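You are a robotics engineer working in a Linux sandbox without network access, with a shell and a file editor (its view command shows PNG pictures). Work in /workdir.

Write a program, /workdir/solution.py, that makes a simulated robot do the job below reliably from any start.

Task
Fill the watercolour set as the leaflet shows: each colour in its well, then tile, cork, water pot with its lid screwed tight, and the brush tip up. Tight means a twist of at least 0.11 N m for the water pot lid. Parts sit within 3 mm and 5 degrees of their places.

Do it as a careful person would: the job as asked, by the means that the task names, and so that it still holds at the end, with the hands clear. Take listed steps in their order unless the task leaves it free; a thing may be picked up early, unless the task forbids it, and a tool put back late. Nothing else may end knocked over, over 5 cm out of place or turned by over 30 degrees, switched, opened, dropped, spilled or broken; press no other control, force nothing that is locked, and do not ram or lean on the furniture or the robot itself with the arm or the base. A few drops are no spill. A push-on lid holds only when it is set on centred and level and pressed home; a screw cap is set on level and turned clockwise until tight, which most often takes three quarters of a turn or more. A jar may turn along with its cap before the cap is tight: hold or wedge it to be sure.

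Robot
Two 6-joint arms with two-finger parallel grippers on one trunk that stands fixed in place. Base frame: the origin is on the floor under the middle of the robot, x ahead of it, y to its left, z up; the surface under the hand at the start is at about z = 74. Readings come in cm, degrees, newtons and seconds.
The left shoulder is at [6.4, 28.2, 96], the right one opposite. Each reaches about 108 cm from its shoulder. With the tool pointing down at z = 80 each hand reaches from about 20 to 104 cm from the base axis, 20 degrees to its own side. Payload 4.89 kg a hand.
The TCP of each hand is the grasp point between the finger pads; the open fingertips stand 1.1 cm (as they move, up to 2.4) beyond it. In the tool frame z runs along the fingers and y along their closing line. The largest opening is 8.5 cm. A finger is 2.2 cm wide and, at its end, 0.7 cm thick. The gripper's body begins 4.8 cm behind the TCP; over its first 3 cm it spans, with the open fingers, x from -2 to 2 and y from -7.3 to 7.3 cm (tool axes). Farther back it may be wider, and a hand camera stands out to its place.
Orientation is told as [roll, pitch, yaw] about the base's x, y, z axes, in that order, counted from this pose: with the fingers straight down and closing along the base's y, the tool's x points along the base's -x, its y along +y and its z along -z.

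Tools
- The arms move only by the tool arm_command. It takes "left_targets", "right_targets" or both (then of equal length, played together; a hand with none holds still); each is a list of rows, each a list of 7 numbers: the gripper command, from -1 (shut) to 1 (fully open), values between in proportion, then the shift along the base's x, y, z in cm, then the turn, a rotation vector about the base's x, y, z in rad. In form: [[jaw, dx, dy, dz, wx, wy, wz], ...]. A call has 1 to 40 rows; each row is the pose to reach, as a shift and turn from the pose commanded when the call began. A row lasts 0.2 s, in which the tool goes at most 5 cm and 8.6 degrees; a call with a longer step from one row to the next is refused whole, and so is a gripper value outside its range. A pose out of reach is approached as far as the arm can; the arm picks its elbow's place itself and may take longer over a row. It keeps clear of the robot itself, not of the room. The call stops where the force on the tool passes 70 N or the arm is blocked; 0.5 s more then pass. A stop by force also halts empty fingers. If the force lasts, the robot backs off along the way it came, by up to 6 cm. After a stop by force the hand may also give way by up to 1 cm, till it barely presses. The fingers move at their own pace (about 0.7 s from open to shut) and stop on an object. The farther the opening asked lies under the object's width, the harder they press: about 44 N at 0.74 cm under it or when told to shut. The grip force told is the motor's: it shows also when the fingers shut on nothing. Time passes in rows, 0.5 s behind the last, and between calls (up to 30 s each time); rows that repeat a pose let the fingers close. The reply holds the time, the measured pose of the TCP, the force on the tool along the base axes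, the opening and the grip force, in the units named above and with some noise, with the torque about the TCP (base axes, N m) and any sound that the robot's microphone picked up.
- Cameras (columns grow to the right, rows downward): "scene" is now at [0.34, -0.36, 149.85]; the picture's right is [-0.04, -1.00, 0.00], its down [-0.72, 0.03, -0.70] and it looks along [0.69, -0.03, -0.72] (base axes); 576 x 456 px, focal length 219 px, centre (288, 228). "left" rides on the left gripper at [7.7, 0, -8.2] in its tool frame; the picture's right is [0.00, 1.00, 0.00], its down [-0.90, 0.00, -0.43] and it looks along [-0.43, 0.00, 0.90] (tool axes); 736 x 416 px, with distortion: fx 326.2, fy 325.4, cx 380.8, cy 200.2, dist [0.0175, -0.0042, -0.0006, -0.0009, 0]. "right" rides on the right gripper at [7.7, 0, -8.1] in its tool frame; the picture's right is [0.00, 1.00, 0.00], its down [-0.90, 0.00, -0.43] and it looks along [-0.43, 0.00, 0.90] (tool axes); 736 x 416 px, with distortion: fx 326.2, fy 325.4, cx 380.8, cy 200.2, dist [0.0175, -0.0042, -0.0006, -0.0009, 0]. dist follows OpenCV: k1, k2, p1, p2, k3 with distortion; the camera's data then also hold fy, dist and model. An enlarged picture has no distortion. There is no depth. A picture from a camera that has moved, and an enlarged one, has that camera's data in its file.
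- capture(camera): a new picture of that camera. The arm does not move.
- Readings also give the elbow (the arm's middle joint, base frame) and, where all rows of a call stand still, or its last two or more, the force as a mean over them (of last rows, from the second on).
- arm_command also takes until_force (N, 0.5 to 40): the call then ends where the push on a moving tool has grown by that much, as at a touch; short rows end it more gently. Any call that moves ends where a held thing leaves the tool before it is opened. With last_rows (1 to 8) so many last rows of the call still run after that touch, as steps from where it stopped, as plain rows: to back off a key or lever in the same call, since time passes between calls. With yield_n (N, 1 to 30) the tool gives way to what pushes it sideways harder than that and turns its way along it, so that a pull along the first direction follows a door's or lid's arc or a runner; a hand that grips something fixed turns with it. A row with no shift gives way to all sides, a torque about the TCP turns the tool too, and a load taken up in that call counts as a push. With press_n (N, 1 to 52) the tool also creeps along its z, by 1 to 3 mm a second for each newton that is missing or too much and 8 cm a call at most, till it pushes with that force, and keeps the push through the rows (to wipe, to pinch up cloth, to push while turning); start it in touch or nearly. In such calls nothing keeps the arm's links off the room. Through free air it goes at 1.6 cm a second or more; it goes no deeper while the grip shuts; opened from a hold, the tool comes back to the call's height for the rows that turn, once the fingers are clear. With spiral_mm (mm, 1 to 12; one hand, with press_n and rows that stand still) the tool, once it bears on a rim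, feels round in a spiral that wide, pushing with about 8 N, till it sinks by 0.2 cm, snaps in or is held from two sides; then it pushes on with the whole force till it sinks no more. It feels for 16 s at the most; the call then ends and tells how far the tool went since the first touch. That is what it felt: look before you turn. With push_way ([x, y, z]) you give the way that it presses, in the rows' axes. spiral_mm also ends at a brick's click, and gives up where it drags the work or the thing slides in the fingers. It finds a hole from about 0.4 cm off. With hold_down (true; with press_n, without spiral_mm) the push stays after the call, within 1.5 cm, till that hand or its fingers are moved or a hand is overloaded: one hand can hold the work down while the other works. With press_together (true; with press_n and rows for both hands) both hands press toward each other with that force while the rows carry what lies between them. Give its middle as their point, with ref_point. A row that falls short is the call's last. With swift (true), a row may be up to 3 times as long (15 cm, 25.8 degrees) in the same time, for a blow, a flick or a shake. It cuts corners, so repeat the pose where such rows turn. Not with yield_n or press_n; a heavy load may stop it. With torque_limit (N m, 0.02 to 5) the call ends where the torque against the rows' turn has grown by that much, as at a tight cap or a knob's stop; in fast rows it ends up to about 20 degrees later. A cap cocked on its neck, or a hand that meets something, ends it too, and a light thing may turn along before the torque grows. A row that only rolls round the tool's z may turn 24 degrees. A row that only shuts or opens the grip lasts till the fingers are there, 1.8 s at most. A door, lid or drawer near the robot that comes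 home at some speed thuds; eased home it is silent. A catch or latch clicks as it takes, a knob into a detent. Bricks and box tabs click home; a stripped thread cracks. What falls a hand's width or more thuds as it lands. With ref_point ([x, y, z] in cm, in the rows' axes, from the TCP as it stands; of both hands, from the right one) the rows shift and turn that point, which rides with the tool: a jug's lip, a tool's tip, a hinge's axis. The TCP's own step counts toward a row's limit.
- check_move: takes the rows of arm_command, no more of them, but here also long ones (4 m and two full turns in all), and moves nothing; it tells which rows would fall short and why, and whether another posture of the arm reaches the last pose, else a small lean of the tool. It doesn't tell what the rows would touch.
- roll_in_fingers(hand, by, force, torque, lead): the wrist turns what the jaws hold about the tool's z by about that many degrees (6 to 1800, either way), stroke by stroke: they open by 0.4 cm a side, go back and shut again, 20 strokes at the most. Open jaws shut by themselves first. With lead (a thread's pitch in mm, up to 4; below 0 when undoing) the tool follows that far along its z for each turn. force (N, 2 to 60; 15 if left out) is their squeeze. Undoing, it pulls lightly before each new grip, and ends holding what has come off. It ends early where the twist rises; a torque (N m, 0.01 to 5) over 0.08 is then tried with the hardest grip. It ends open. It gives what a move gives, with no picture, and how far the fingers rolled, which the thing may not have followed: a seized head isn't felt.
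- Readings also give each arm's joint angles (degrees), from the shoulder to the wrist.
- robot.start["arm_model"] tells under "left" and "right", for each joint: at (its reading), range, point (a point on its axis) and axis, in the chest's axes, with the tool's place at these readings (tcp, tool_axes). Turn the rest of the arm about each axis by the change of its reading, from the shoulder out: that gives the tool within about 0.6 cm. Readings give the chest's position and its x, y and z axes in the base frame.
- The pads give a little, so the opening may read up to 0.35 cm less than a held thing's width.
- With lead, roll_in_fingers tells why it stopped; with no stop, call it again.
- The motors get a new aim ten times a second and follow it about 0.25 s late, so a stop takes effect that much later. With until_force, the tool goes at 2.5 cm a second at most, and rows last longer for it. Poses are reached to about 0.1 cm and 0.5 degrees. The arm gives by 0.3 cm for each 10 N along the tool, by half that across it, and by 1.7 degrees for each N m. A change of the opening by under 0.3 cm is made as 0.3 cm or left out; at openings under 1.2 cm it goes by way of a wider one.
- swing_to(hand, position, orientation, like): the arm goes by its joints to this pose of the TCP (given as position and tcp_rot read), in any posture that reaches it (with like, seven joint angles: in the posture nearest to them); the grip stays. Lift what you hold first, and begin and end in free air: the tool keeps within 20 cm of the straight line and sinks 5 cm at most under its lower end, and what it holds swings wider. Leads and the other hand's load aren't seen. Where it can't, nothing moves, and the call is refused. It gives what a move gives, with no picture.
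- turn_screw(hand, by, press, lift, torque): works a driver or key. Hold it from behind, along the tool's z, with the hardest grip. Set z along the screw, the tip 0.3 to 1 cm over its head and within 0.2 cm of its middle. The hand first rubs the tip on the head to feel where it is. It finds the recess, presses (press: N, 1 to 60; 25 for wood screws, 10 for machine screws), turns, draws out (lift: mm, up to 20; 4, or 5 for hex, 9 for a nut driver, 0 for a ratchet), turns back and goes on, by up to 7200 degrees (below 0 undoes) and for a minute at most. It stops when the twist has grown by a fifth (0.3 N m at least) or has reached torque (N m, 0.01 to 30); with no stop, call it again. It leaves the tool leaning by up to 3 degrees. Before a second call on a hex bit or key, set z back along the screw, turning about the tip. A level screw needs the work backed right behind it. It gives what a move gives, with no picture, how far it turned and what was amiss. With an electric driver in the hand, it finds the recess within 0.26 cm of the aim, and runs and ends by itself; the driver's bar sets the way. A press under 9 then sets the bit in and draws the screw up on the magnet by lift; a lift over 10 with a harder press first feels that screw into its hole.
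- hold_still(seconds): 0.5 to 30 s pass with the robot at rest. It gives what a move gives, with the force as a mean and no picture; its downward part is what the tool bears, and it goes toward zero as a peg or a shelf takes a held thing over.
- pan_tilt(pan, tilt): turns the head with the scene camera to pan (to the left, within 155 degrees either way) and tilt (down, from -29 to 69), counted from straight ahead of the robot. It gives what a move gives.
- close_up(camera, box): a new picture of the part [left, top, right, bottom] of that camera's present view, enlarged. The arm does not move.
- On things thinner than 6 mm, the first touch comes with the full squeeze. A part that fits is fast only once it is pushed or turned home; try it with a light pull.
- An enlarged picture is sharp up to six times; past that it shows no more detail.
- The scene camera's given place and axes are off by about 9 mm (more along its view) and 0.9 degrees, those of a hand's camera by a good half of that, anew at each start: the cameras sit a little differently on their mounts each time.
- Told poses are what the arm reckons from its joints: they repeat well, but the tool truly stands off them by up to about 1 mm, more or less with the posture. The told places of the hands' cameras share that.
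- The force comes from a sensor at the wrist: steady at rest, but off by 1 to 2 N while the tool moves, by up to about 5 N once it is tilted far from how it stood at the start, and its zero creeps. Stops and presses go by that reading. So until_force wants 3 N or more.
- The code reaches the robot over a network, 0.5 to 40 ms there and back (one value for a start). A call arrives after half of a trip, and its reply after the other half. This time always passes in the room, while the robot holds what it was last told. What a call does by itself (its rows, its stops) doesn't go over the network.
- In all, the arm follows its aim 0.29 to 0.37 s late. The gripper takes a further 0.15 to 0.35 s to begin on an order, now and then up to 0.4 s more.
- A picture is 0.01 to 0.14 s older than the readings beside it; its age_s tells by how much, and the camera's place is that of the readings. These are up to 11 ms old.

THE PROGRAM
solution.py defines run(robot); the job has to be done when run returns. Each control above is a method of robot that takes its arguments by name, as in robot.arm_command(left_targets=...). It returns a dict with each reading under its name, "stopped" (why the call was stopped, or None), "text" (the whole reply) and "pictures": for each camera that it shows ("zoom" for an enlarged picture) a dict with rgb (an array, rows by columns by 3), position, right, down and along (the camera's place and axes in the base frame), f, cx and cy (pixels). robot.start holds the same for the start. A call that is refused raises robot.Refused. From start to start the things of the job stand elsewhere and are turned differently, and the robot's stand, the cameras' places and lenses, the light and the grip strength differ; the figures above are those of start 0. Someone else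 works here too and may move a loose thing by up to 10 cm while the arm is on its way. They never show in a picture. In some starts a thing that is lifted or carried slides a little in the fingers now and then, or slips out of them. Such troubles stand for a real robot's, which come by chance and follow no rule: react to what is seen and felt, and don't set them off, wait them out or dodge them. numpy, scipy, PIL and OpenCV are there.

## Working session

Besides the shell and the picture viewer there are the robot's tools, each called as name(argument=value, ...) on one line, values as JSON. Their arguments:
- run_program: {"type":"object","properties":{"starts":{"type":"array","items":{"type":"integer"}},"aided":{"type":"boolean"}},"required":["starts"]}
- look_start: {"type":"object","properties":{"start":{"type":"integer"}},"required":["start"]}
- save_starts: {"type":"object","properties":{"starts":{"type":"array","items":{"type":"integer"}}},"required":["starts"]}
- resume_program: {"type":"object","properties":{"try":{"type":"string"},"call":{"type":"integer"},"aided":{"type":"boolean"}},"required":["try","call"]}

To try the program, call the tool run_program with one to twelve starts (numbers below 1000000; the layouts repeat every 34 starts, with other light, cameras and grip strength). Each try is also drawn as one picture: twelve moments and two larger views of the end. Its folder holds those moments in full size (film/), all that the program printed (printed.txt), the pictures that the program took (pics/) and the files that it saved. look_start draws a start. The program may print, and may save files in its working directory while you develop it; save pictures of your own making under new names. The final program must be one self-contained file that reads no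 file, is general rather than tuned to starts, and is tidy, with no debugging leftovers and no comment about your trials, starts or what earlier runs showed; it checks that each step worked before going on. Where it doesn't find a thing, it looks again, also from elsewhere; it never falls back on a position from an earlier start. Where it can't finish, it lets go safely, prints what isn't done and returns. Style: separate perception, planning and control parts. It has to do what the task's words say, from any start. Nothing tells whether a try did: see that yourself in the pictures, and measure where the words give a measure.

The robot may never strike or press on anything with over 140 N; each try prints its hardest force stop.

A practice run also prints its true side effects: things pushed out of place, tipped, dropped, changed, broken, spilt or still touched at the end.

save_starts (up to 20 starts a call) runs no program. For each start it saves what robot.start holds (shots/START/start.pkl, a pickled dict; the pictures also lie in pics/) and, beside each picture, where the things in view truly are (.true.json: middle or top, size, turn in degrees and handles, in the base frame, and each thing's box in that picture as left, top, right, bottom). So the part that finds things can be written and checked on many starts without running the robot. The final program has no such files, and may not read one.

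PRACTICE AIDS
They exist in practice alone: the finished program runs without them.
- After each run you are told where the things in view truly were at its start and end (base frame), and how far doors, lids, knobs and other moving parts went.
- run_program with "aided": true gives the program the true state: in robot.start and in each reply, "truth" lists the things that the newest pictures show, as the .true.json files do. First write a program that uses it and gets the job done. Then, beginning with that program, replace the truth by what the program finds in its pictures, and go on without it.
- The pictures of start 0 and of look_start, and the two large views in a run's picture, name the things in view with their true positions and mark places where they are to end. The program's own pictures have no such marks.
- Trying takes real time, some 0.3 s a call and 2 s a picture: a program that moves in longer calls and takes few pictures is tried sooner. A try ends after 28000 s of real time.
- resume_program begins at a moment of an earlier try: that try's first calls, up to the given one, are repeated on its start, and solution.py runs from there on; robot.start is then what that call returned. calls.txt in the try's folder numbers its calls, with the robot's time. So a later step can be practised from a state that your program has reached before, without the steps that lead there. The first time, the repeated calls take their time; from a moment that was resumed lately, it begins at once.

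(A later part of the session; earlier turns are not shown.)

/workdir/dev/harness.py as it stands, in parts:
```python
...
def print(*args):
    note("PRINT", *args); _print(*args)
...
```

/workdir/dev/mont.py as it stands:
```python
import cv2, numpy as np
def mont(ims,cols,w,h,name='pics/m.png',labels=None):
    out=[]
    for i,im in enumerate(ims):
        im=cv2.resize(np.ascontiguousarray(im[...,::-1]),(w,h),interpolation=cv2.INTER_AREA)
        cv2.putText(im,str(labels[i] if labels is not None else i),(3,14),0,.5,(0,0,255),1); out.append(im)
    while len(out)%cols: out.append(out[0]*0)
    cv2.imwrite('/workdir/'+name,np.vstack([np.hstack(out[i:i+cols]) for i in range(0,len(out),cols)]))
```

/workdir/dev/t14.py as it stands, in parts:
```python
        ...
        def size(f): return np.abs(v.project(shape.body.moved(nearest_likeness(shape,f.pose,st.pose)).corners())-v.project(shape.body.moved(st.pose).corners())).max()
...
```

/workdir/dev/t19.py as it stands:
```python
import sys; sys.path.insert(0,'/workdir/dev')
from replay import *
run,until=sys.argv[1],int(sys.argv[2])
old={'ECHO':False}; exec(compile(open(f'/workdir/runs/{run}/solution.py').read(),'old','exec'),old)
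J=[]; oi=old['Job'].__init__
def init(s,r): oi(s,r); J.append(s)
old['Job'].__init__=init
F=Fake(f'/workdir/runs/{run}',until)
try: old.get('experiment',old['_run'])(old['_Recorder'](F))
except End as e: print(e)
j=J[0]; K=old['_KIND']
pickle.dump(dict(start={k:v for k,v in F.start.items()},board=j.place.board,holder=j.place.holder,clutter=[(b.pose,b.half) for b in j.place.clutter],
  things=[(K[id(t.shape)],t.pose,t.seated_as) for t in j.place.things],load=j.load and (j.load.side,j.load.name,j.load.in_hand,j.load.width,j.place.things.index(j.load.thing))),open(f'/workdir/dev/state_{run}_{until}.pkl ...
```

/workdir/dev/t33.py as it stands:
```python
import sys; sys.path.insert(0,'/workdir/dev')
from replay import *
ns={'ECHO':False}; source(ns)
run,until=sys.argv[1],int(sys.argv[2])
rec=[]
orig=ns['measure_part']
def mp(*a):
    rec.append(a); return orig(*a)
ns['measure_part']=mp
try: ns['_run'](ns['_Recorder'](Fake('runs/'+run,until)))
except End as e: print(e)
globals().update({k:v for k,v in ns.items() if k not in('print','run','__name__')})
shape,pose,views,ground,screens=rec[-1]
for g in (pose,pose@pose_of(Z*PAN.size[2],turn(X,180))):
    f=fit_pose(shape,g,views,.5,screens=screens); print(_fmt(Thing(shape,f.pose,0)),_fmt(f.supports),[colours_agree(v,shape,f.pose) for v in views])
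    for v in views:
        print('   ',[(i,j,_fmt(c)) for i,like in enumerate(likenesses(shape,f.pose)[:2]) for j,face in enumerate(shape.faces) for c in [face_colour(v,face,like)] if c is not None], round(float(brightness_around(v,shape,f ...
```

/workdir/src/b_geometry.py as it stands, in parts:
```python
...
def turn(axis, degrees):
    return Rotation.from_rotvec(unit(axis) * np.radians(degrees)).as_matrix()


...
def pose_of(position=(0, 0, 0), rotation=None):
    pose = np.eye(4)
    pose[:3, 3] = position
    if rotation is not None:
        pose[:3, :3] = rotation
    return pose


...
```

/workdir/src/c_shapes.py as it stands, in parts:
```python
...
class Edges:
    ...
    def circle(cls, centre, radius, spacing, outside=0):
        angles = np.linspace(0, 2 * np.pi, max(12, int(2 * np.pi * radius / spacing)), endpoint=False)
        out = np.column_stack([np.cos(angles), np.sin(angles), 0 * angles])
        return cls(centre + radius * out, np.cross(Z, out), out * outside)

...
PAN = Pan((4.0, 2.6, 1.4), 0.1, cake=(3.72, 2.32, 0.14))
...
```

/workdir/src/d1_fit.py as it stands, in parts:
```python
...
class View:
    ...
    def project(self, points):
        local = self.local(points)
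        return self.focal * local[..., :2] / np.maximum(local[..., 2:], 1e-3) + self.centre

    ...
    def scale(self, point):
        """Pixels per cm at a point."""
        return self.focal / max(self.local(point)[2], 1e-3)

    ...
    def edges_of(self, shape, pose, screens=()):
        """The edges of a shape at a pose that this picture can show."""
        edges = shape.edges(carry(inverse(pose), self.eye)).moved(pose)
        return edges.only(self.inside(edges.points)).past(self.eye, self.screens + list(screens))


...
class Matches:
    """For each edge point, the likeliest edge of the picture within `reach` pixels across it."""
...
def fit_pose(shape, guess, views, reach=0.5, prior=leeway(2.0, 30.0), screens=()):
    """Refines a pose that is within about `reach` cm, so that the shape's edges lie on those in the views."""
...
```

```bash
cd /workdir && sed -n 1,300p src/h_job.py
```

```text
# --------------------------------------------------------------------------------------
# Control: the job, step by step
# --------------------------------------------------------------------------------------

SWEEP = ((10, 0), (10, 19), (10, 38), (-8, 38), (-8, 19), (-8, 0), (-8, -19), (10, -19), (10, -38), (-8, -38),
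         (-26, -38), (-26, -19), (-26, 0), (-26, 19), (-26, 38))


class Load:
    """A part in a hand: its pose in the tool frame, and its width between the pads, now and once it lies square."""

    def __init__(self, side, thing, name, in_hand, width, narrowest):
        self.side, self.thing, self.name, self.shape = side, thing, name, thing.shape
        self.in_hand, self.width, self.narrowest = in_hand, width, narrowest

    def tool_for(self, pose):
        return pose @ inverse(self.in_hand)


class Job:
    """Runs the leaflet's steps. One arm works at a time; the other waits at the side."""

    def __init__(self, robot):
        self.rig = Rig(robot)
        self.place = self.planner = self.load = self.working = None
        self.setbacks = 0

    # Moving about

    def parking_pose(self, side):
        outward = self.rig.linkages[side].outward
        return pose_of((36, 54 * outward, 108), turn(Z, 20 * outward) @ TOOL_DOWN)

    def park(self):
        side = self.working
        if side:
            try:
                self.travel(side, self.parking_pose(side))
            except Setback:
                self.rig.lift(side, 12)
                self.rig.move(side, [self.parking_pose(side)], stride=3.0)
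            self.working = None

    def travel(self, side, goal, opening=None):
        """Takes a hand, with what it holds, to a pose."""
        if self.working != side:
            self.park()
        self.working = side
        rig, load = self.rig, self.load
        if load:
            spheres = np.vstack([hand_spheres(load.width), load_spheres(load.shape, load.in_hand)])
        else:
            spheres = hand_spheres(max(rig.opening(side), opening or 0))
        corners = self.planner.path(side, rig.aims[side], goal, spheres, load and load.thing)
        if corners is None:
            raise Setback("there is no free path")
        stopped = rig.move(side, corners, opening, 3.5 if load else 4.5)
        if stopped or gap_between(rig.tool(side), goal)[0] > 0.6:
            raise Setback(f"the hand didn't arrive ({stopped})")

    # Getting to know the workplace

    def start(self):
        rig = self.rig
        for side in SIDES:
            rig.move(side, [self.parking_pose(side)])
        self.working = None
        self.place = Workplace(*self.find_set())
        self.planner = Planner(rig.linkages, rig.cameras, self.place)
        rig.face(self.place.board[:3, 3] - 10 * X)
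        overview = self.overview()
        self.calibrate(overview)
        self.take_stock(overview)
        self.search(STEPS)

    def find_set(self):
        """Rough poses of the board and the holder; the head looks round till it sees them."""
        for azimuth in (0, -35, 35, -70, 70):
            centre = turn(Z, azimuth) @ (72, 0, HOLDER_TOP)
            self.rig.face(centre)
            view = self.rig.panorama(Box(pose_of(centre, turn(Z, azimuth)), (33, 66, 0)).corners(), 650)
            holder = holder_as_told(view, centre, (28, 45), range(0, 360, 3))
            under = holder.pose[:3, 3] - Z * HOLDER_SIZE[2]
            board = find_slab(view, BOARD, under, (12, 28), np.arange(-45, 45, 1.5) + azimuth)
            note("find_set", holder.support, board.support)
            if holder.support > 0.6 and board.support > 0.4:
                return levelled(board.pose, HOLDER_TOP - HOLDER_SIZE[2]), levelled(holder.pose, HOLDER_TOP)
        raise Setback("the holder isn't in sight")

    def overview(self):
        area = Box.between((-40, -52, 0), (26, 52, 2)).moved(self.place.board)
        return self.rig.panorama(area.corners(), 1250)

    def calibrate(self, overview):
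        """Finds how the cameras sit on their mounts, from views of the holder."""
        rig, place = self.rig, self.place
        views = [overview]
        for side in SIDES:
            for tool in self.planner.calibration_views(side):
                self.travel(side, tool)
                views.append(rig.look_at(side, HOLDER.body.moved(place.holder).grown(-2 * (X + Y)), most=1.5))
        headings = heading(place.holder) + np.arange(-45, 46, 3)
        seen = [(view, holder_as_told(view, place.holder[:3, 3], (13, 13), headings)) for view in views]
        note("calibration", [round(fit.support, 2) for _, fit in seen])
        seen = [(view, fit) for view, fit in seen if fit.support > 0.6]
        if {view.camera for view, _ in seen} != set(rig.mounts):
            raise Setback("a camera doesn't show the holder")
        holder, mounts = calibrate(*zip(*seen), levelled(seen[-1][1].pose))
        rig.mounts.update(mounts)
        place.move_holder(holder)
        overview.pose = overview.told @ rig.mounts["scene"]
        level = holder[2, 3] - HOLDER_SIZE[2]
        headings = heading(place.board) + np.arange(-3, 4)
        board = find_slab(overview, BOARD, np.r_[place.board[:2, 3], level], (4, 4), headings).pose
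        place.board = pose_of(overview.at_height(overview.project(board[:3, 3]), level), turn(Z, heading(board)))
        note("holder", holder[:3, 3], heading(holder), "board", place.board[:3, 3], heading(place.board))

    def take_stock(self, view):
        """Brings the list of things up to date from an overview. Seated parts are doubted only at the end,
        as till then a part that has slipped may lie over them."""
        place, finished = self.place, not self.undone()
        place.clutter, place.unnamed = find_clutter(view, place.board), []
        for thing in list(place.things):
            if not thing.seated_as and place.support_of(thing, view) < 0.55:
                note("gone", thing)
                place.things.remove(thing)
            elif finished and place.support_of(thing, view) < 0.4:
                note("gone", thing, thing.seated_as)
                thing.seated_as = None
        self.add_sightings(view)

    def add_sightings(self, view):
        place, things = self.place, []
        seated = [thing.shape.body.moved(thing.pose).grown(0.1) for thing in place.things
                  if thing.seated_as and thing.shape is not POT and place.support_of(thing, view) > 0.6]
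        for sighting in detect(view, [shape for shape in KINDS if place.wanted(shape)], place.ground, seated=seated):
            things.append(Thing(sighting.shape, sighting.pose, sighting.support))
            things[-1].note_paint(view, close=False)
        place.add(things)
        note("seen", [(name, thing, thing.support, thing.misfit(name)) for name, thing in place.naming().items() if thing in things])
        note("dropped", [(thing, thing.support) for thing in things if thing in place.unnamed], "explained", len(seated), sum(bool(t.seated_as) for t in place.things))

    def survey(self):
        """Looks over the whole workplace again, with the arms out of the way."""
        self.park()
        view = self.overview()
        self.refind_holder(view)
        self.take_stock(view)

    def refind_holder(self, view):
        """Follows the holder if a picture shows that it has been moved."""
        place = self.place
        slab, level = place.filled_holder(), place.holder[2, 3]
        here = fit_pose(slab, place.holder, [view], 0.3, leeway(0.3, 0.2, spin=1.0, rise=0.05))
        if here.support < 0.7:
            rough = find_slab(view, slab, place.holder[:3, 3], (14, 14), heading(place.holder) + np.arange(-60, 61, 3))
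            there = fit_pose(slab, levelled(rough.pose, level), [view], 0.7, leeway(1.0, 0.2, spin=3.0, rise=0.05))
            note("refind holder", here.support, there.support, there.pose[:3, 3])
            here = there if there.support > here.support + 0.1 else here
        if here.support > 0.55 and max(gap_between(here.pose, place.holder)) > 0.3:
            place.move_holder(here.pose)

    def look_down(self, point):
        """Looks for parts around a point with a hand's camera, after each setback from another side."""
        side_on = turn(Z, 110 * self.setbacks) @ X
        options = [(strain + 1.5 * (side != self.working) + 3 * direction @ side_on, side, tool) for side in SIDES
                   for tool, direction, strain in self.planner.viewpoints(side, point, (32,), (12, 28), (-30, 0, 30))]
        if options:
            _, side, tool = min(options, key=lambda option: option[0])
            self.travel(side, tool, MAX_OPENING)
            self.add_sightings(self.rig.look_at(side, Box(pose_of(point), (11, 16, 1))))

    def search(self, names):
        """Looks closely at doubtful sightings, and over the whole workplace, till the named parts are found."""
        place = self.place
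        spots = [place.holder[:3, 3]] + [carry(place.board, (x, y, 0)) for x, y in SWEEP]
        while spots and place.missing(names):
            missing = place.missing(names)
            doubtful = [thing for name, thing in place.naming().items() if name in missing and thing.doubts < 2]
            if doubtful:
                self.inspect(doubtful[0], *self.planner.nearest_arm(doubtful[0]))
            else:
                self.look_down(spots.pop(0))

    # Taking a part

    def inspect(self, thing, side, tool):
        """Measures a part from two directions; tells the pictures that it used, or None if the part isn't there."""
        place, views = self.place, []
        for viewpoint in self.planner.inspection_views(side, thing, tool):
            self.travel(side, viewpoint, MAX_OPENING)
            views.append(self.rig.look_at(side, thing.shape.body.moved(thing.pose).grown(2.2), most=3.0))
        fit = measure_part(thing.shape, thing.pose, views, place.ground, place.screens_around(thing))
        note("inspect", thing, fit.supports, Thing(thing.shape, fit.pose, 0))
        faint = len(fit.supports) < 2 or min(fit.supports) < 0.3 or fit.support < 0.6 - 0.05 * min(thing.doubts, 3)
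        if faint or place.is_seated(thing.shape, fit.pose):
            place.refute(thing)
            return None
        thing.pose, thing.support, thing.inspected = fit.pose, 1.0, True
        for view in views:
            thing.note_paint(view, close=True)
        note("colours", sorted((round(thing.misfit(name)), name) for name in PAINTS)[:2])
        return views

    def grasp(self, thing, name, transfer, views):
        """Closes the fingers on a part, after a last look from just above it."""
        rig, side, shape, grip = self.rig, transfer.side, thing.shape, transfer.grip
        self.travel(side, transfer.tool @ pose_of(-Z * STAND_OFF), transfer.opening)
        view = rig.look_at(side, shape.body.moved(thing.pose).grown(1.0), most=2.0)
        screens = self.place.screens_around(thing)
        views = [other for other in views if other.camera == side] + [view]
        fit = fit_pose(shape, thing.pose, views, 0.2, leeway(0.1, 0.5), screens)
        last = fit_pose(shape, fit.pose, [view], 0.2, leeway(0.1, 0.2, spin=1.0, rise=0.02), screens)
        note("last look", fit.supports, last.support, step_between(thing.pose, last.pose))
        if last.support < 0.45:
            raise Setback("the part isn't where it was measured")
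        tool = nearest_likeness(shape, last.pose, thing.pose) @ inverse(thing.pose) @ transfer.tool
        thing.pose = tool @ inverse(grip.pose)
        thing.note_paint(view, close=True)
        if self.place.naming().get(name) is not thing:
            raise Setback("the pan shows another paint from close by")
        if rig.move(side, [tool @ pose_of(-Z * (STAND_OFF - 0.5)), tool], stride=0.5, until_force=6.0):
            raise Setback("a finger touched something on the way down")
        rig.set_jaws(side, grip.width - SQUEEZE)
        note("gripped", rig.opening(side), grip.width, rig.readings[side + "_grasp_force"], step_between(tool, rig.tool(side)))
        width = float(np.clip(rig.opening(side), grip.width, grip.span))
        if not -0.45 < rig.opening(side) - width < 0.3:
            rig.set_jaws(side, transfer.opening)
            raise Setback("the fingers didn't close on the part")
        turned = grip.skew * (grip.span - width) / max(grip.span - grip.width, 1e-6)
        middle = pose_of(shape.body.pose[:3, 3])
        in_hand = inverse(rig.tool(side)) @ thing.pose @ nudged(middle, np.r_[0, 0, 0, turned]) @ inverse(middle)
        in_hand[1, 3] -= middle_of(shape, in_hand)[1]
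        self.load = Load(side, thing, name, in_hand, width, grip.width)
        rig.held_width[side] = width

    def holding(self):
        load = self.load
        return load is not None and load.narrowest - 0.45 < self.rig.opening(load.side) < load.width + 0.3

    def check_hold(self):
        if not self.holding():
            raise Setback("the part has slipped out")

    def measure_load(self, view):
        """Finds how the part sits in the fingers; tells whether the picture shows that."""
        self.check_hold()
        load, tool = self.load, self.rig.tool_in(view)
        holder = HOLDER.body.moved(self.place.holder).grown(-0.05)
        fit = fit_in_hand(load.shape, tool, load.in_hand, Z * (fingertip(load.width) - 0.6), view, [holder])
        note("in hand", fit.supports, step_between(load.in_hand, inverse(tool) @ fit.pose))
        if fit.support > 0.45:
            load.in_hand = nearest_likeness(load.shape, inverse(tool) @ fit.pose, load.in_hand)
        load.thing.pose = tool @ load.in_hand
        return fit.support > 0.45

    # Putting a part down

    def let_go(self, room):
        """Opens the fingers and draws the hand back."""
        rig, load = self.rig, self.load
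        load.thing.pose = rig.tool(load.side) @ load.in_hand
        rig.set_jaws(load.side, load.width + room)
        self.load, rig.held_width[load.side] = None, None
        rig.draw_back(load.side, STAND_OFF)

    def set_down(self, ups):
        """Sets the held part down on free, flat ground, with one of some axes up."""
        rig, load = self.rig, self.load
        stop = self.planner.resting_stop(load, ups)
        if stop is None:
            raise Setback("there is no room to set the part down")
        note("stop", stop)
        self.travel(load.side, load.tool_for(shifted(stop, 1.5 * Z)))
        self.measure_load(rig.look(load.side))
        rig.move(load.side, [load.tool_for(shifted(stop, -0.3 * Z))], stride=0.15, settle=1, until_force=4.0)
        self.let_go(1.2)

    def put_aside(self):
        """Sets the held part down on free ground, or failing that on whatever is under it."""
        rig, load = self.rig, self.load
        up = up_axis(rig.tool(load.side) @ load.in_hand)
        try:
            rig.lift(load.side, 1.5)
            self.set_down([X] if load.shape is BRUSH else [Z] if up[2] > 0 else [Z, up])
        except Setback as setback:
            print(f"{load.name}: {setback}")
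        if self.holding():
            rig.move(load.side, [shifted(rig.aims[load.side], -15 * Z)], stride=0.4, until_force=4.0)
            self.let_go(1.2)

    # Putting a part into its place

    def measure_holder(self, view):
        place = self.place
        screens = [box.grown(0.25) for thing in place.things for box in thing.boxes()
                   if not thing.seated_as and np.linalg.norm(thing.pose[:3, 3] - place.holder[:3, 3]) < 28]
        fit = follow_slab(place.filled_holder(), place.holder, view, screens)
        note("holder", fit.supports, step_between(place.holder, fit.pose))
```

```bash
cd /workdir && sed -n 300,560p src/h_job.py
```

```text
        note("holder", fit.supports, step_between(place.holder, fit.pose))
        if fit.support < 0.5:
            raise Setback("the holder isn't where it was")
        place.move_holder(fit.pose)

    def sight(self):
        """Measures the held part and its place in one picture."""
        load, place = self.load, self.place
        view = self.rig.look(load.side)
        if not self.measure_load(view):
            raise Setback("the part doesn't show in the fingers")
        self.measure_holder(view)
        if load.name == "lid":
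            pot = place.seated("pot")
            screens = [box.grown(0.15) for box in load.thing.boxes()] + place.screens_around(pot)
            fit = fit_pose(POT, pot.pose, [view], 0.15, leeway(0.1, 0.2, spin=1.0, rise=0.02), screens)
            note("pot", fit.supports, step_between(pot.pose, fit.pose))
            if fit.support < 0.4:
                raise Setback("the pot isn't where it was")
            pot.pose = fit.pose

    def tool_over_seat(self, spin, height):
        return self.load.tool_for(shifted(self.place.seat(self.load.name) @ spin, height * Z))

    def line_up(self, spin):
        """Holds the part over its seat, till a picture shows it nearly in line."""
        height = depth_of(self.load.name) + 1.0
        for _ in range(3):
            goal = self.tool_over_seat(spin, height)
            if gap_between(self.rig.tool(self.load.side), goal)[0] > 2.5:
                self.travel(self.load.side, goal)
            elif self.rig.move(self.load.side, [goal], stride=0.6):
                raise Setback("the part can't be lined up")
            self.sight()
            distance, angle = gap_between(goal, self.tool_over_seat(spin, height))
            if distance < 0.2 and angle < 2.0:
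                return

    def lower(self, spin):
        """Lowers the part by touch and tells whether it went in. On the rim it is pushed, then felt round with."""
        rig, side, depth = self.rig, self.load.side, depth_of(self.load.name)
        seated = self.tool_over_seat(spin, 0)

        def on_rim():
            self.check_hold()
            return rig.tool(side)[2, 3] - seated[2, 3] > min(0.6 * depth, 0.7)

        way = [shifted(seated, height * Z) for height in (depth + 0.6, -0.3)]
        rig.move(side, way, stride=0.12, settle=1, until_force=4.0)
        note("down", rig.force(side), step_between(seated, rig.tool(side)))
        for search in ({}, {"spiral_mm": 3.0}):
            if on_rim():
                rig.move(side, [], settle=15, press_n=8.0, push_way=[0.0, 0.0, -1.0], **search)
                note("spiral", search, rig.force(side), step_between(seated, rig.tool(side)))
        return not on_rim()

    def insert(self):
        """Puts the held part into its place, or the lid over the neck."""
        spin = self.planner.seat_for(self.load)
        if spin is None:
            raise Setback("the grip doesn't suit the place")
        for _ in range(3):
            self.line_up(spin)
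            if self.lower(spin):
                return
            self.rig.lift(self.load.side, 0.8)
        raise Setback("the part doesn't go into its place")

    def check_seat(self, thing, name, side):
        """Looks whether a part that was let go of sits in its place."""
        place, view = self.place, self.rig.look(side)
        self.measure_holder(view)
        seat = nearest_likeness(thing.shape, place.seat(name), thing.pose)
        screens = place.screens_around(thing)
        held = fit_pose(thing.shape, seat, [view], 0.15, leeway(0.1, 0.3, spin=1.5, rise=0.03), screens)
        free = fit_pose(thing.shape, seat, [view], 0.5, leeway(0.4, 8.0), screens)
        fit = free if free.support > held.support + 0.15 else held
        thing.pose = nearest_likeness(thing.shape, fit.pose, seat)
        note("seated", name, held.support, free.support, step_between(seat, held.pose), step_between(seat, free.pose))
        if fit.support < 0.6 or not place.sits(thing, name):
            raise Setback("the part doesn't sit in its place")
        thing.seated_as = name

    # The lid

    def turn_lid(self, degrees, pace, **options):
        """Turns the tool clockwise about the lid's middle."""
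        side = self.load.side
        centre = pose_of((self.rig.aims[side] @ self.load.in_hand)[:3, 3])
        count = max(1, int(abs(degrees) / pace))
        turns = [centre @ pose_of(rotation=turn(Z, -angle)) @ inverse(centre)
                 for angle in np.linspace(0, degrees, count + 1)[1:]]
        return self.rig.follow(side, [motion @ self.rig.aims[side] for motion in turns + turns[-1:]], **options)

    def regrip_lid(self):
        """Opens the fingers, turns the wrist back and takes the lid again, centred and at the same height."""
        rig, load = self.rig, self.load
        side, linkage = load.side, rig.linkages[load.side]
        lid = rig.tool(side) @ load.in_hand
        position = lid[:3, 3] + Z * (LID_GRIP_HEIGHT + 0.1 + fingertip(load.width))
        rig.set_jaws(side, load.width + 1.2)
        rig.move(side, [linkage.with_spin(position, -Z, -LID_STROKE)])
        rig.set_jaws(side, load.width - SQUEEZE)
        self.check_hold()
        load.in_hand = inverse(rig.tool(side)) @ lid

    def tighten(self, zero):
        """Turns the lid on a degree at a time, pressing the holder down; tells whether it comes to bear the twist."""
        side, twists = self.load.side, [0.0] * 3
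        for _ in range(18):
            self.turn_lid(1.0, 1.0, press_n=3 * LID_PRESS)
            twists.append(self.rig.twist(side) - zero)
            note("twist", twists[-1], self.rig.force(side), self.rig.tool(side))
            if twists[-1] > 1.9 * LID_TWIST or np.mean(twists[-3:]) > 1.6 * LID_TWIST:
                note("held twist", twists[-3:])
                return True
        return False

    def screw_lid(self):
        """Turns the lid clockwise under a light push, stroke by stroke, till it is tight."""
        rig, side = self.rig, self.load.side
        zero = rig.twist(side)
        for _ in range(24):
            room = LID_STROKE - rig.linkages[side].spin(rig.tool(side))
            if room < 20:
                self.regrip_lid()
                zero = rig.twist(side)
            else:
                snug = self.turn_lid(min(room - 12, 115), 3.0, press_n=LID_PRESS, torque_limit=0.8 * LID_TWIST)
                if snug and self.tighten(zero):
                    return
            note("stroke", rig.tool(side), rig.force(side), rig.twist(side) - zero)
            self.check_hold()
        raise Setback("the lid doesn't get tight")

    # The whole job

    def choose(self, name):
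        """Finds and measures the named part: the thing, its next move and the pictures. None if it proves another."""
        place, planner = self.place, self.planner
        self.search([name])
        thing = place.naming().get(name)
        if thing is None:
            raise Setback("the part isn't in sight")
        transfer = planner.transfer(thing, name, self.working)
        side, tool = (transfer.side, transfer.tool) if transfer else planner.nearest_arm(thing)
        views = self.inspect(thing, side, tool)
        if views is None:
            raise Setback("the part isn't where it was seen")
        if place.naming().get(name) is not thing:
            return None
        rival = place.rival(name)
        if rival:
            note("PRINT rival", rival)
            self.inspect(rival, *planner.nearest_arm(rival))
            return None
        if thing.misfit(name) > 25 + 5 * thing.doubts:
            place.refute(thing)
            raise Setback("the pan doesn't show that paint")
        if name != "lid" and place.sits(thing, name):
            thing.seated_as = name
            return None
        transfer = planner.transfer(thing, name, side)
        if transfer is None:
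            raise Setback("no grip on the part is free")
        note("transfer", name, transfer.side, transfer.cost, transfer.opening, transfer.grip.width, transfer.tool, transfer.up, transfer.grip.skew)
        return thing, transfer, views

    def advance(self, name):
        """Brings the named part one move nearer to its place."""
        choice = self.choose(name)
        if choice is None:
            return
        thing, transfer, views = choice
        on_pot = name == "lid" and gap_between(thing.pose, self.place.seat(name))[0] < 0.7
        try:
            self.grasp(thing, name, transfer, views)
        except Setback:
            self.place.shunned.append(transfer.tool)
            raise
        if not on_pot:
            if self.rig.lift(transfer.side, 1.5):
                raise Setback("the part didn't come up")
            if transfer.up is not None:
                self.set_down([transfer.up])
                return
            self.insert()
        if name == "lid":
            self.screw_lid()
        self.let_go(RELEASE)
        self.check_seat(thing, name, transfer.side)

    def clear_hands(self):
        """Sets down what is still held and draws the hand back."""
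        rig, load = self.rig, self.load
        if self.holding():
            if load.name == "lid" and gap_between(rig.tool(load.side) @ load.in_hand, self.place.seat("lid"))[0] < 0.6:
                self.let_go(1.2)
            else:
                self.put_aside()
        if self.load:
            self.place.things.remove(load.thing)
            self.load, rig.held_width[load.side] = None, None
            rig.set_jaws(load.side, load.width + RELEASE)
        if self.working:
            rig.draw_back(self.working, 2.0)

    def retire(self):
        """Lets go of what is held and takes the hand out of the way, as far as the robot can."""
        for step in (self.clear_hands, self.park):
            try:
                step()
            except Setback as setback:
                print(f"While letting go: {setback}")

    def undone(self):
        return [name for name in STEPS if not (self.place and self.place.seated(name))]

    def prepare(self):
        for _ in range(3):
            try:
                return self.start()
            except Setback as setback:
                print(f"{setback}; starting again")
        raise Setback("the set can't be made out")

    def fill(self):
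        """Always works on the first step that isn't done, and looks over the whole set at the end."""
        self.prepare()
        tries = dict.fromkeys(STEPS, 0)
        while self.undone():
            name = self.undone()[0]
            tries[name] += 1
            if tries[name] > ATTEMPTS:
                raise Setback(f"{name} doesn't get into its place")
            try:
                self.advance(name)
                if not self.undone():
                    self.survey()
            except Setback as setback:
                print(f"{name}: {setback}; looking again")
                self.setbacks += 1
                self.clear_hands()
                self.survey()


def run(robot):
    job = Job(robot)
    try:
        job.fill()
    except Setback as setback:
        print(f"Giving up: {setback}")
        job.retire()
    print("Not done: " + ", ".join(job.undone()) if job.undone() else "The set is filled.")
```

```bash
cd /workdir && python3 dev/t33.py 021_start129 202 2>&1 | tail -12; cat dev/p.py; cat dev/lib2.py | head -60
```

```text
end
pan(84.68,-24.65,75.71 h-54 t176) [0.94 0.96] [True, True]
    [(0, 1, '[0.57 0.51 0.50]'), (0, 2, '[0.43 0.34 0.25]'), (1, 1, '[0.57 0.51 0.50]')] 0.61
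    [(0, 1, '[0.45 0.41 0.40]'), (1, 1, '[0.45 0.41 0.40]'), (1, 2, '[0.71 0.59 0.47]')] 0.55
pan(84.70,-24.62,75.59 h-55 t1) [1.00 0.43] [True, True]
    [(0, 0, '[0.57 0.51 0.50]'), (0, 2, '[0.43 0.34 0.26]'), (1, 0, '[0.57 0.51 0.50]'), (1, 3, '[0.63 0.51 0.40]')] 0.61
    [(0, 0, '[0.45 0.41 0.40]'), (1, 0, '[0.45 0.41 0.40]')] 0.55
import sys; sys.path.insert(0,'/workdir/dev')
from replay import *
F=Fake('/workdir/runs/'+sys.argv[1]); ns=list(map(int,sys.argv[2:]))
ims=[]
for n in ns:
    while not (isinstance(F.log['calls'][n-1][2],dict) and F.log['calls'][n-1][2]['pictures']): n-=1
    im=F.image(n); cv2.putText(im,str(n),(5,40),0,.8,(0,255,0),2); ims.append(im)
c=1 if len(ims)==1 else 2 if len(ims)<=4 else 3
mont(ims,c,*((736,416) if c<3 else (520,294)))
import sys; sys.path.insert(0,'/workdir/dev')
from replay import *
ns={'ECHO':False}; source(ns)
globals().update({k:v for k,v in ns.items() if k not in('print','run','__name__')})
fmt=ns['_fmt']
def mkview(d):
    v=View.__new__(View); v.__dict__.update(d); v.image=d['image'].astype(np.float32)/255; v.blurs={}; v.screens=[Box(*b) for b in d['screens']]; return v
def draw(v,shape,pose,screens=(),k=3,half=(110,110)):
    im=cv2.resize((255*np.clip(v.image*1.3,0,1)).astype(np.uint8),None,fx=k,fy=k,interpolation=cv2.INTER_CUBIC)
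    pts=v.project(v.edges_of(shape,pose,screens).points)
    for p in pts: cv2.circle(im,(int((p[0]+.5)*k),int((p[1]+.5)*k)),1,(0,255,0),-1)
    c=(pts.max(0)+pts.min(0))/2 if len(pts) else v.size/2
    return cv2.getRectSubPix(im,(2*half[0]*k,2*half[1]*k),(float(c[0]*k),float(c[1]*k)))
def state(run,until):
    "planner, load from dev/t19.py's dump"
    S=pickle.load(open(f'/workdir/dev/state_{run}_{until}.pkl','rb'))
    K=dict(pan=PAN,tile=TILE,cork=CORK,pot=POT,lid=LID,brush=BRUSH)
    class R: start=S['start']
    rig=Rig(R); p=Workplace(S['board'],S['holder']); p.clutter=[Box(*b) for b in S['clutter']]
    for k,pose,s in S['things']:
        t=Thing(K[k],pose,1); t.seated_as=s; p.things.append(t)
    l=S['load']; l=l and Load(l[0],p.things[l[4]],l[1],l[2],l[3],l[3])
    return Planner(rig.linkages,rig.cameras,p),l
```

```bash
cd /workdir && cat >> dev/t33.py <<'EOF'
def draw(v,shape,pose,screens=(),k=2,half=(150,150),dots=True):
    im=cv2.resize((255*np.clip(v.image*1.1,0,1)).astype(np.uint8),None,fx=k,fy=k,interpolation=cv2.INTER_CUBIC)
    e=v.edges_of(shape,pose,screens); pts=v.project(e.points)
    tol=max(1.0,0.04*v.scale(e.points.mean(axis=0))); m=Matches(v,e,1.5*tol); ok=m.weights*(np.abs(m.offsets)<tol)
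    if dots:
        for p,o in zip(pts,ok): cv2.circle(im,(int((p[0]+.5)*k),int((p[1]+.5)*k)),2,(0,255,0) if o>.5 else (255,0,0),-1)
    c=(pts.max(0)+pts.min(0))/2
    return cv2.getRectSubPix(im,(2*half[0]*k,2*half[1]*k),(float(c[0]*k),float(c[1]*k)))
ims=[]
for v in views:
    ims.append(draw(v,shape,pose,screens,dots=False))
    for g in (pose,pose@pose_of(Z*PAN.size[2],turn(X,180))):
        ims.append(draw(v,shape,fit_pose(shape,g,views,.5,screens=screens).pose,screens))
mont(ims,3,500,500)
EOF
python3 dev/t33.py 021_start129 202 2>&1 | tail -1
```

```text
    [(0, 0, '[0.45 0.41 0.40]'), (1, 0, '[0.45 0.41 0.40]')] 0.55
```

View /workdir/pics/m.png

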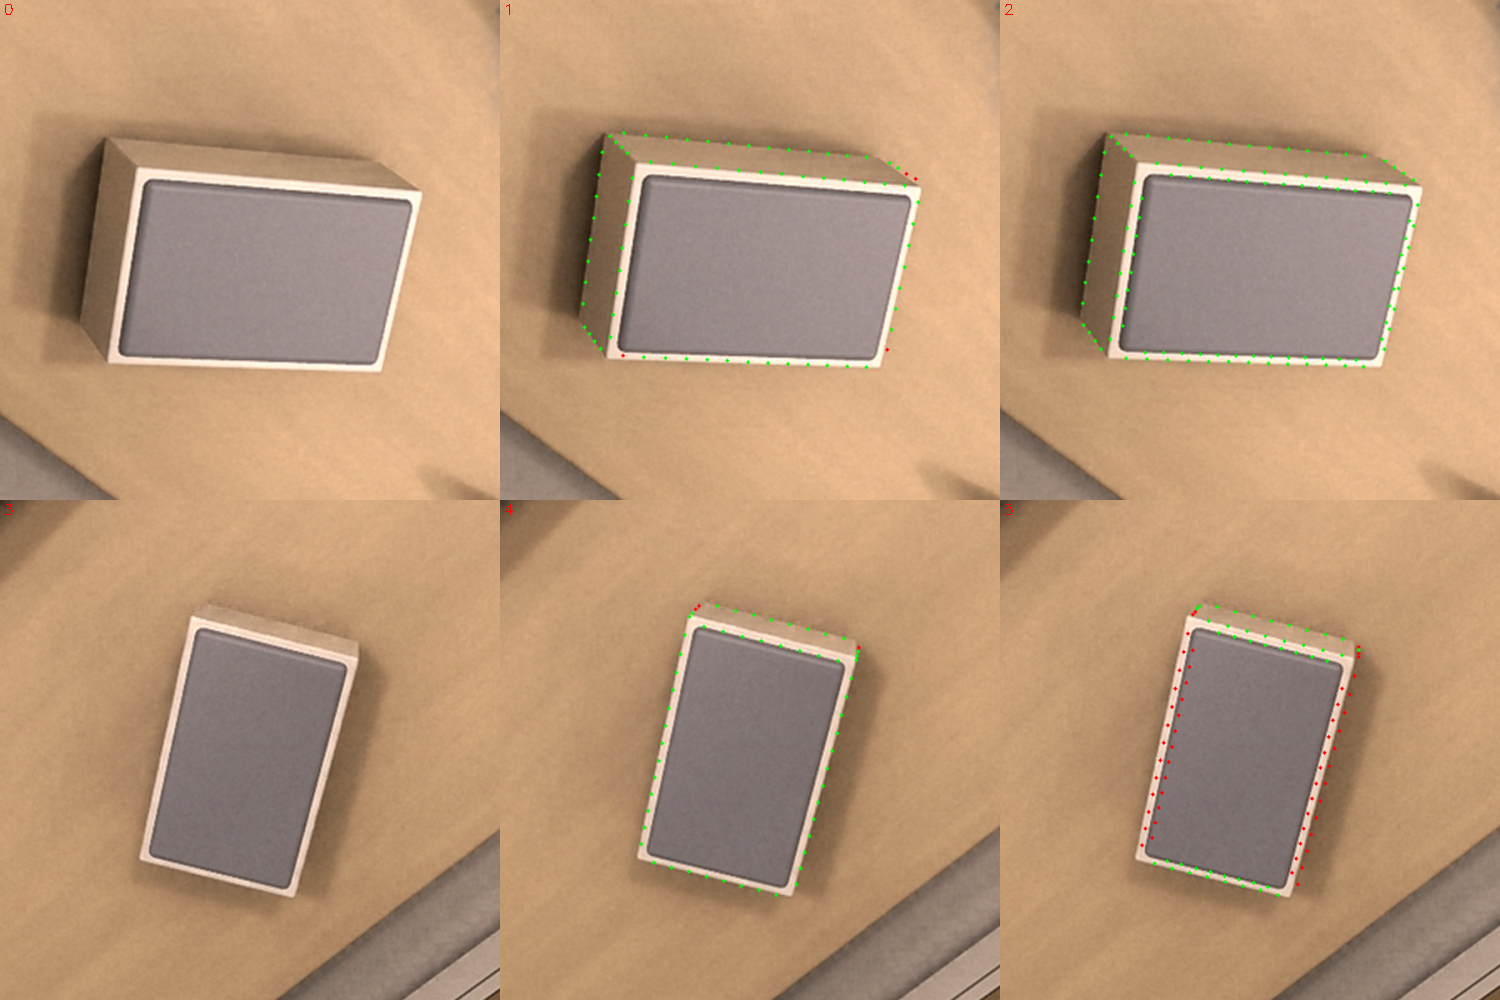

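```bash
cd /workdir && grep -H "inspect" runs/*/notes.txt | grep -E "pan\([^)]*t1[5-8][0-9]\)" | cut -c1-220 | head -40; cat dev/replay.py
```

```text
runs/011_start59/notes.txt:207: inspect pan(80.55,-41.91,75.66 h179 t179) [0.99 0.98] pan(80.58,-41.92,75.62 h179 t0)
runs/014_start0/notes.txt:594: inspect pan(82.68,-25.95,75.70 h-27 t177) [0.89 0.95] pan(82.67,-25.94,75.74 h-26 t176)
runs/014_start0/notes.txt:647: inspect pan(99.86,-54.60,75.33 h-107 t164) [0.16 0.18] pan(99.82,-54.66,75.46 h-99 t15)
runs/014_start0/notes.txt:709: inspect pan(100.07,11.13,75.27 h-103 t161) [0.54 0.40] pan(99.80,11.22,75.66 h-102 t164)
runs/014_start0/notes.txt:753: inspect pan(83.17,-32.02,76.30 h-157 t163) [0.41 0.19] pan(82.88,-31.65,76.36 h-157 t35)
runs/015_start7/notes.txt:383: inspect pan(91.60,-31.43,75.68 h-107 t175) [1.00 1.00] pan(91.50,-31.50,75.73 h70 t0)
runs/015_start7/notes.txt:408: inspect pan(68.39,-4.99,77.81 h-152 t178) [0.89 0.95] pan(68.93,-5.09,77.25 h-152 t176)
runs/015_start7/notes.txt:421: inspect pan(68.93,-5.09,77.25 h-152 t176) [0.97 0.89] pan(68.94,-5.08,77.20 h28 t176)
runs/015_start7/notes.txt:434: inspect pan(68.94,-5.08,77.20 h28 t176) [0.97 0.93] pan(68.93,-5.10,77.21 h28 t176)
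runs/015_start7/notes.txt:447: inspect pan(68.93,-5.10,77.21 h28 t176) [0.96 0.93] pan(68.93,-5.08,77.22 h28 t175)
runs/015_start7/notes.txt:460: inspect pan(68.93,-5.08,77.22 h28 t175) [0.94 0.98] pan(68.94,-5.08,77.22 h28 t175)
runs/015_start7/notes.txt:473: inspect pan(68.94,-5.08,77.22 h28 t175) [0.96 0.98] pan(68.93,-5.09,77.25 h28 t175)
runs/015_start7/notes.txt:486: inspect pan(68.93,-5.09,77.25 h28 t175) [0.89 0.89] pan(68.96,-5.08,77.25 h28 t175)
runs/015_start7/notes.txt:499: inspect pan(68.96,-5.08,77.25 h28 t175) [0.98 0.98] pan(68.93,-5.08,77.22 h28 t176)
runs/015_start7/notes.txt:512: inspect pan(68.93,-5.08,77.22 h28 t176) [0.98 0.93] pan(68.93,-5.09,77.22 h28 t176)
runs/015_start7/notes.txt:525: inspect pan(68.93,-5.09,77.22 h28 t176) [0.96 0.98] pan(68.92,-5.08,77.27 h28 t175)
runs/015_start7/notes.txt:538: inspect pan(68.92,-5.08,77.27 h28 t175) [0.92 0.94] pan(68.93,-5.07,77.23 h28 t175)
runs/015_start7/notes.txt:551: inspect pan(68.93,-5.07,77.23 h28 t175) [0.94 0.96] pan(68.93,-5.08,77.22 h28 t175)
runs/015_start7/notes.txt:564: inspect pan(68.93,-5.08,77.22 h28 t175) [0.96 0.92] pan(68.91,-5.09,77.20 h28 t176)
runs/015_start7/notes.txt:577: inspect pan(68.91,-5.09,77.20 h28 t176) [0.98 0.90] pan(68.93,-5.08,77.27 h28 t176)
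runs/016_start7/notes.txt:233: inspect pan(91.59,-31.53,75.65 h-109 t176) [1.00 1.00] pan(91.52,-31.50,75.65 h-110 t1)
runs/019_start116/notes.txt:237: inspect pan(74.61,-35.42,75.62 h-71 t174) [0.99 0.99] pan(74.50,-35.42,75.58 h-70 t0)
runs/021_start129/notes.txt:202: inspect pan(84.65,-24.66,75.67 h-55 t180) [0.93 0.96] pan(84.68,-24.64,75.72 h-54 t176)
runs/021_start135/notes.txt:206: inspect pan(86.07,-32.28,75.64 h-127 t175) [1.00 0.99] pan(85.89,-32.27,75.64 h51 t1)
"""load(run): a fake robot that replays a logged try. python dev/replay.py runs/NNN replays with the present src."""
import sys,glob,pickle,cv2,numpy as np
sys.path.insert(0,'/workdir/dev')
from mont import *
def source(ns,d='src'):
    for f in sorted(glob.glob(f'/workdir/{d}/*.py'))+['/workdir/dev/harness.py']: exec(compile(open(f).read(),f,'exec'),ns)
class End(BaseException): pass
class Fake:
    class Refused(Exception): pass
    def __init__(s,run,until=10**9):
        run=glob.glob(f'/workdir/runs/{int(run):03d}_*')[0] if str(run).isdigit() else run
        s.log=pickle.load(open(run+'/log.pkl','rb')); s.until=until
        files=sorted((f for f in glob.glob(run+'/pics/*.png') if not f.split('/')[-1].startswith('000')),key=lambda f:int(f.split('/')[-1].split('_')[0]))
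        n=sum(len(c[2]['pictures']) for c in s.log['calls'] if isinstance(c[2],dict)); files=files[len(files)-n:] if len(files)>n else files
        s.files={}
        for i,(name,kw,r) in enumerate(s.log['calls']):
            for c in (r['pictures'] if isinstance(r,dict) else ()): s.files[i,c]=files.pop(0) if files else None
        s.start=s.log['start']; s.n=0
        for c,p in s.start['pictures'].items(): p['rgb']=cv2.imread(f'{run}/pics/000_{c}.png')[...,::-1].copy()
    def reply(s,i):
        r=dict(s.log['calls'][i][2]); r['pictures']={c:dict(p,rgb=cv2.imread(s.files[i,c])[...,::-1].copy()) for c,p in r['pictures'].items()}
        return r
    def image(s,n):
        "picture of call number n (1-based)"
        return list(s.reply(n-1)['pictures'].values())[0]['rgb']
    def __getattr__(s,name):
        def call(**kw):
            if s.n>=min(s.until,len(s.log['calls'])): raise End('end')
            if s.log['calls'][s.n][0]=='hold_still' and name!='hold_still': s.n+=1
            nm,k,r=s.log['calls'][s.n]
            if nm!=name: raise End(f'diverged at {s.n+1}: {name} for {nm}')
            s.n+=1
            if isinstance(r,str): raise s.Refused(r)
            return s.reply(s.n-1)
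        return call
if __name__=='__main__':
    ns={'ECHO':True}; source(ns)
    try: ns['_run'](ns['_Recorder'](Fake(sys.argv[1],int(sys.argv[2]) if len(sys.argv)>2 else 10**9)))
    except End as e: print(e)
```

```bash
cd /workdir && ls runs | tr '\n' ' '; du -sh runs; cat dev/harness.py 2>/dev/null | head -80; cat dev/build.py
```

```text
003_start0 004_start0 005_start0 006_start0 007_start0 008_start0 009_start0 010_start34 010_start42 011_start54 011_start59 012_start59 013_start35 013_start46 013_start76 014_start0 015_start0 015_start7 016_start7 017_start41 017_start43 017_start47 018_start104 018_start105 018_start106 018_start107 018_start108 018_start112 019_start108 019_start113 019_start116 019_start117 019_start118 019_start119 020_start120 020_start121 020_start123 020_start124 020_start125 020_start126 020_start128 021_start129 021_start130 021_start131 021_start132 021_start133 021_start134 021_start135 3.1G	runs

# ---- development harness (not part of the final program) ----
import pickle, time, traceback
_LOG = dict(calls=[], notes=[])
_OUT = []
Rig.force = lambda self, side: np.array(self.readings[side + '_contact_force'])
_KIND = {id(v): k for k, v in dict(pan=PAN, tile=TILE, cork=CORK, pot=POT, lid=LID, brush=BRUSH).items()}
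def _fmt(a):
    if isinstance(a, Thing):
        m = middle_of(a.shape, a.pose)
        return f"{_KIND[id(a.shape)]}({m[0]:.2f},{m[1]:.2f},{m[2]:.2f} h{heading(a.pose):.0f} t{angle_between(a.pose[:3,2],Z):.0f})"
    if isinstance(a, np.ndarray):
        if a.shape == (4, 4):
            return f"<{a[0,3]:.1f},{a[1,3]:.1f},{a[2,3]:.1f} h{heading(a):.0f} z{a[:3,2].round(2).tolist()}>"
        if a.shape == (6,):
            return "[" + " ".join(f"{x*10:.1f}" for x in a[:3]) + "mm " + " ".join(f"{x:.1f}" for x in np.degrees(a[3:])) + "d]"
        return "[" + " ".join(f"{x:.2f}" for x in a.ravel()) + "]"
    if isinstance(a, (list, tuple)):
        return "[" + " ".join(_fmt(x) for x in a) + "]"
    if isinstance(a, (float, np.floating)):
        return f"{a:.2f}"
    return str(a)
def note(*args):
    line = f"{len(_LOG['calls'])}: " + " ".join(_fmt(a) for a in args)
    _OUT.append(line)
    if globals().get("ECHO"): _print(line)
_print = print
def print(*args):
    note("PRINT", *args); _print(*args)
class _Recorder:
    def __init__(self, robot):
        self._r = robot; self.Refused = robot.Refused; self.start = robot.start
        _LOG['start'] = self._strip(robot.start)
    def _strip(self, reply):
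        out = {k: v for k, v in reply.items() if k != 'pictures'}
        out['pictures'] = {c: {k: v for k, v in p.items() if k != 'rgb'} for c, p in reply.get('pictures', {}).items()}
        return out
    def __getattr__(self, name):
        def call(**kw):
            if len(_LOG['calls']) > globals().get('MAX_CALLS', 750): raise RuntimeError('dev abort')
            try:
                reply = getattr(self._r, name)(**kw)
            except self._r.Refused as e:
                _LOG['calls'].append((name, kw, str(e))); note("REFUSED", name, e); raise
            _LOG['calls'].append((name, kw, self._strip(reply)))
            extra = [l for l in reply['text'].split('\n') if not any(l.startswith(p) for p in ('clock', 'left_', 'right_', 'chest', 'head', 'left joints', 'right joints'))]
            if name not in ('capture', 'close_up') and extra: note("  text", name, " | ".join(extra))
            return reply
        return call
_run = run
def run(robot):
    t = time.time()
    try:
        (globals().get("experiment") or _run)(_Recorder(robot))
    except Exception:
        note(traceback.format_exc()); _print(traceback.format_exc()[-600:])
    finally:
        _print("real", round(time.time() - t), "cpu", round(time.process_time()))
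        pickle.dump(_LOG, open("log.pkl", "wb")); open("notes.txt", "w").write("\n".join(_OUT) + "\n")
import sys,glob,re
src=''.join(open(f).read()+('\n' if not f.endswith('h_job.py') else '') for f in sorted(glob.glob('/workdir/src/*.py')))
if 'final' in sys.argv:
    src=re.sub(r'^ *note\(.*\)\n','',src,flags=re.M)
else:
    src+=''.join(open(f).read() for f in sys.argv[1:])+open('/workdir/dev/harness.py').read()
open('/workdir/solution.py','w').write(src)
```

```bash
cd /workdir && cp -r src src_bak_021 && python3 - <<'EOF'
import re,glob,numpy as np
rows=[]
for f in sorted(glob.glob('runs/01[7-9]*/notes.txt')+glob.glob('runs/02*/notes.txt')):
    for l in open(f):
        m=re.match(r'(\d+): inspect (\S+ \S+ \S+) \[([^\]]*)\] (.*)',l)
        if m:
            s=[float(x) for x in m[3].split()]
            rows.append((min(s) if s else -1,np.mean(s) if s else -1,f[5:18],m[1],m[2],s,m[4]))
print(len(rows))
for r in sorted(rows)[:45]: print(*r[2:])
print(np.histogram([r[0] for r in rows],np.arange(0,1.01,.1))[0])
EOF
```

```text
550
021_start131/ 275 lid(68.56,-45.86,75.59 h-32 t0) [] lid(68.56,-45.86,75.59 h-32 t0)
019_start116/ 229 pan(76.41,-61.15,75.26 h178 t14) [0.04, 0.07] pan(76.48,-61.16,75.18 h173 t24)
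021_start129/ 39 pan(73.11,19.72,76.45 h-45 t28) [0.1, 0.05] pan(73.07,19.84,76.19 h-40 t33)
019_start116/ 233 pan(63.40,-23.34,78.58 h80 t31) [0.24, 0.09] pan(63.07,-23.40,77.75 h88 t25)
021_start129/ 43 pan(63.04,12.06,76.22 h-66 t28) [0.24, 0.27] pan(63.24,12.23,76.30 h-62 t8)
019_start108/ 348 brush(81.87,-14.89,76.09 h55 t88) [0.8, 0.34] brush(81.62,-14.64,76.09 h57 t85)
020_start120/ 238 tile(90.04,14.19,75.44 h-5 t13) [0.8, 0.35] tile(89.83,14.21,75.48 h-5 t14)
021_start135/ 174 pan(75.37,1.62,75.63 h-72 t1) [0.99, 0.41] pan(75.37,1.63,75.62 h-72 t1)
020_start121/ 234 tile(95.93,20.57,74.91 h-128 t8) [0.64, 0.43] tile(94.91,20.30,75.67 h51 t12)
018_start112/ 60 pan(84.61,24.66,75.16 h-54 t15) [0.96, 0.44] pan(84.44,24.67,75.27 h125 t14)
019_start116/ 105 pan(50.41,-44.41,74.74 h-28 t3) [0.45, 0.99] pan(50.39,-44.42,74.68 h-27 t0)
020_start120/ 258 tile(89.83,14.20,75.50 h-5 t13) [0.98, 0.46] tile(89.81,14.33,75.63 h-5 t14)
019_start116/ 152 pan(53.24,-17.28,74.78 h169 t1) [1.0, 0.48] pan(53.13,-17.29,74.71 h169 t1)
017_start47/n 131 pan(69.93,-1.17,75.75 h-50 t2) [1.0, 0.49] pan(69.84,-1.12,75.71 h-50 t0)
017_start47/n 221 pan(88.04,-54.41,75.72 h-60 t3) [0.99, 0.5] pan(88.15,-54.38,75.71 h117 t1)
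021_start130/ 153 pan(81.39,15.25,75.74 h-83 t1) [0.9, 0.53] pan(81.48,15.14,75.73 h-83 t1)
018_start105/ 212 pan(77.56,-59.57,74.76 h178 t0) [0.55, 0.97] pan(77.43,-59.51,74.81 h178 t0)
019_start108/ 104 pan(49.97,9.51,75.02 h-158 t2) [0.58, 0.98] pan(50.12,9.47,74.80 h-158 t0)
021_start131/ 46 pan(55.22,-53.38,75.14 h53 t18) [1.0, 0.58] pan(55.07,-53.27,75.47 h54 t15)
021_start135/ 95 pan(65.34,15.73,75.67 h-76 t1) [1.0, 0.58] pan(65.43,15.70,75.50 h-76 t1)
020_start120/ 43 pan(84.96,-8.31,75.77 h-72 t2) [0.59, 0.98] pan(85.17,-8.25,75.64 h-69 t0)
021_start130/ 231 pan(71.64,-54.51,74.85 h-97 t5) [1.0, 0.59] pan(71.78,-54.61,74.82 h-97 t0)
021_start132/ 120 pan(70.01,26.47,75.63 h-14 t1) [0.86, 0.6] pan(70.00,26.47,75.71 h-14 t1)
017_start47/n 116 pan(75.01,-53.49,75.76 h-93 t5) [0.99, 0.6] pan(75.07,-53.46,75.77 h-93 t0)
020_start123/ 118 pan(57.77,0.10,75.65 h-68 t0) [0.61, 0.99] pan(57.63,0.10,75.61 h112 t0)
020_start123/ 210 pan(76.92,-52.53,75.64 h-99 t6) [0.62, 0.98] pan(76.95,-52.53,75.72 h81 t0)
017_start47/n 101 pan(72.52,6.05,75.73 h-23 t2) [0.62, 1.0] pan(72.39,6.07,75.73 h157 t0)
018_start107/ 256 pan(78.45,-51.79,75.59 h-83 t3) [1.0, 0.62] pan(78.57,-51.85,75.64 h-83 t0)
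019_start116/ 182 pan(57.83,-43.69,75.62 h-91 t3) [1.0, 0.62] pan(57.79,-43.72,75.70 h-90 t0)
021_start134/ 265 tile(93.39,23.54,75.84 h-154 t0) [0.82, 0.63] tile(93.60,23.48,75.67 h27 t1)
017_start43/n 86 pan(55.55,21.53,75.36 h-94 t89) [0.91, 0.63] pan(55.64,21.55,75.40 h-92 t92)
020_start120/ 207 pan(85.10,-32.32,75.68 h-125 t1) [0.63, 1.0] pan(85.30,-32.39,75.60 h-127 t1)
017_start43/n 244 tile(82.16,12.98,75.92 h-32 t1) [0.97, 0.64] tile(82.33,13.10,75.78 h-32 t1)
019_start113/ 231 tile(71.18,29.40,75.59 h-174 t9) [0.95, 0.65] tile(71.31,29.38,75.58 h6 t9)
018_start107/ 149 pan(89.15,20.74,75.71 h-99 t4) [0.97, 0.65] pan(89.21,20.91,75.68 h81 t1)
021_start131/ 245 cork(75.83,5.95,75.94 h-141 t1) [0.99, 0.67] cork(75.71,5.92,75.99 h39 t1)
021_start134/ 157 pan(81.42,18.99,75.95 h100 t2) [1.0, 0.67] pan(81.89,19.02,75.64 h98 t0)
019_start117/ 360 brush(75.67,-12.92,75.70 h2 t92) [0.84, 0.68] brush(74.98,-12.78,76.42 h0 t90)
017_start41/n 239 tile(87.03,25.99,75.84 h-11 t1) [0.96, 0.68] tile(87.11,26.03,75.78 h169 t1)
020_start128/ 251 tile(82.47,20.83,75.82 h-12 t1) [0.98, 0.69] tile(82.58,20.81,75.77 h168 t0)
018_start106/ 233 pan(80.46,-50.33,75.65 h-38 t1) [0.69, 1.0] pan(80.55,-50.40,75.57 h-38 t1)
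017_start43/n 331 brush(85.69,-12.89,75.84 h2 t91) [0.85, 0.7] brush(84.85,-12.81,76.61 h0 t91)
021_start129/ 187 pan(65.60,13.12,75.63 h-62 t1) [0.7, 1.0] pan(65.58,13.23,75.50 h118 t0)
017_start47/n 237 tile(90.72,12.46,76.03 h-129 t0) [0.85, 0.71] tile(91.02,12.43,75.83 h-129 t1)
020_start120/ 87 pan(46.84,-50.65,74.66 h-46 t3) [0.96, 0.71] pan(46.89,-50.65,74.70 h134 t1)
[  3   0   1   2   7  10  19  42 109 356]
```

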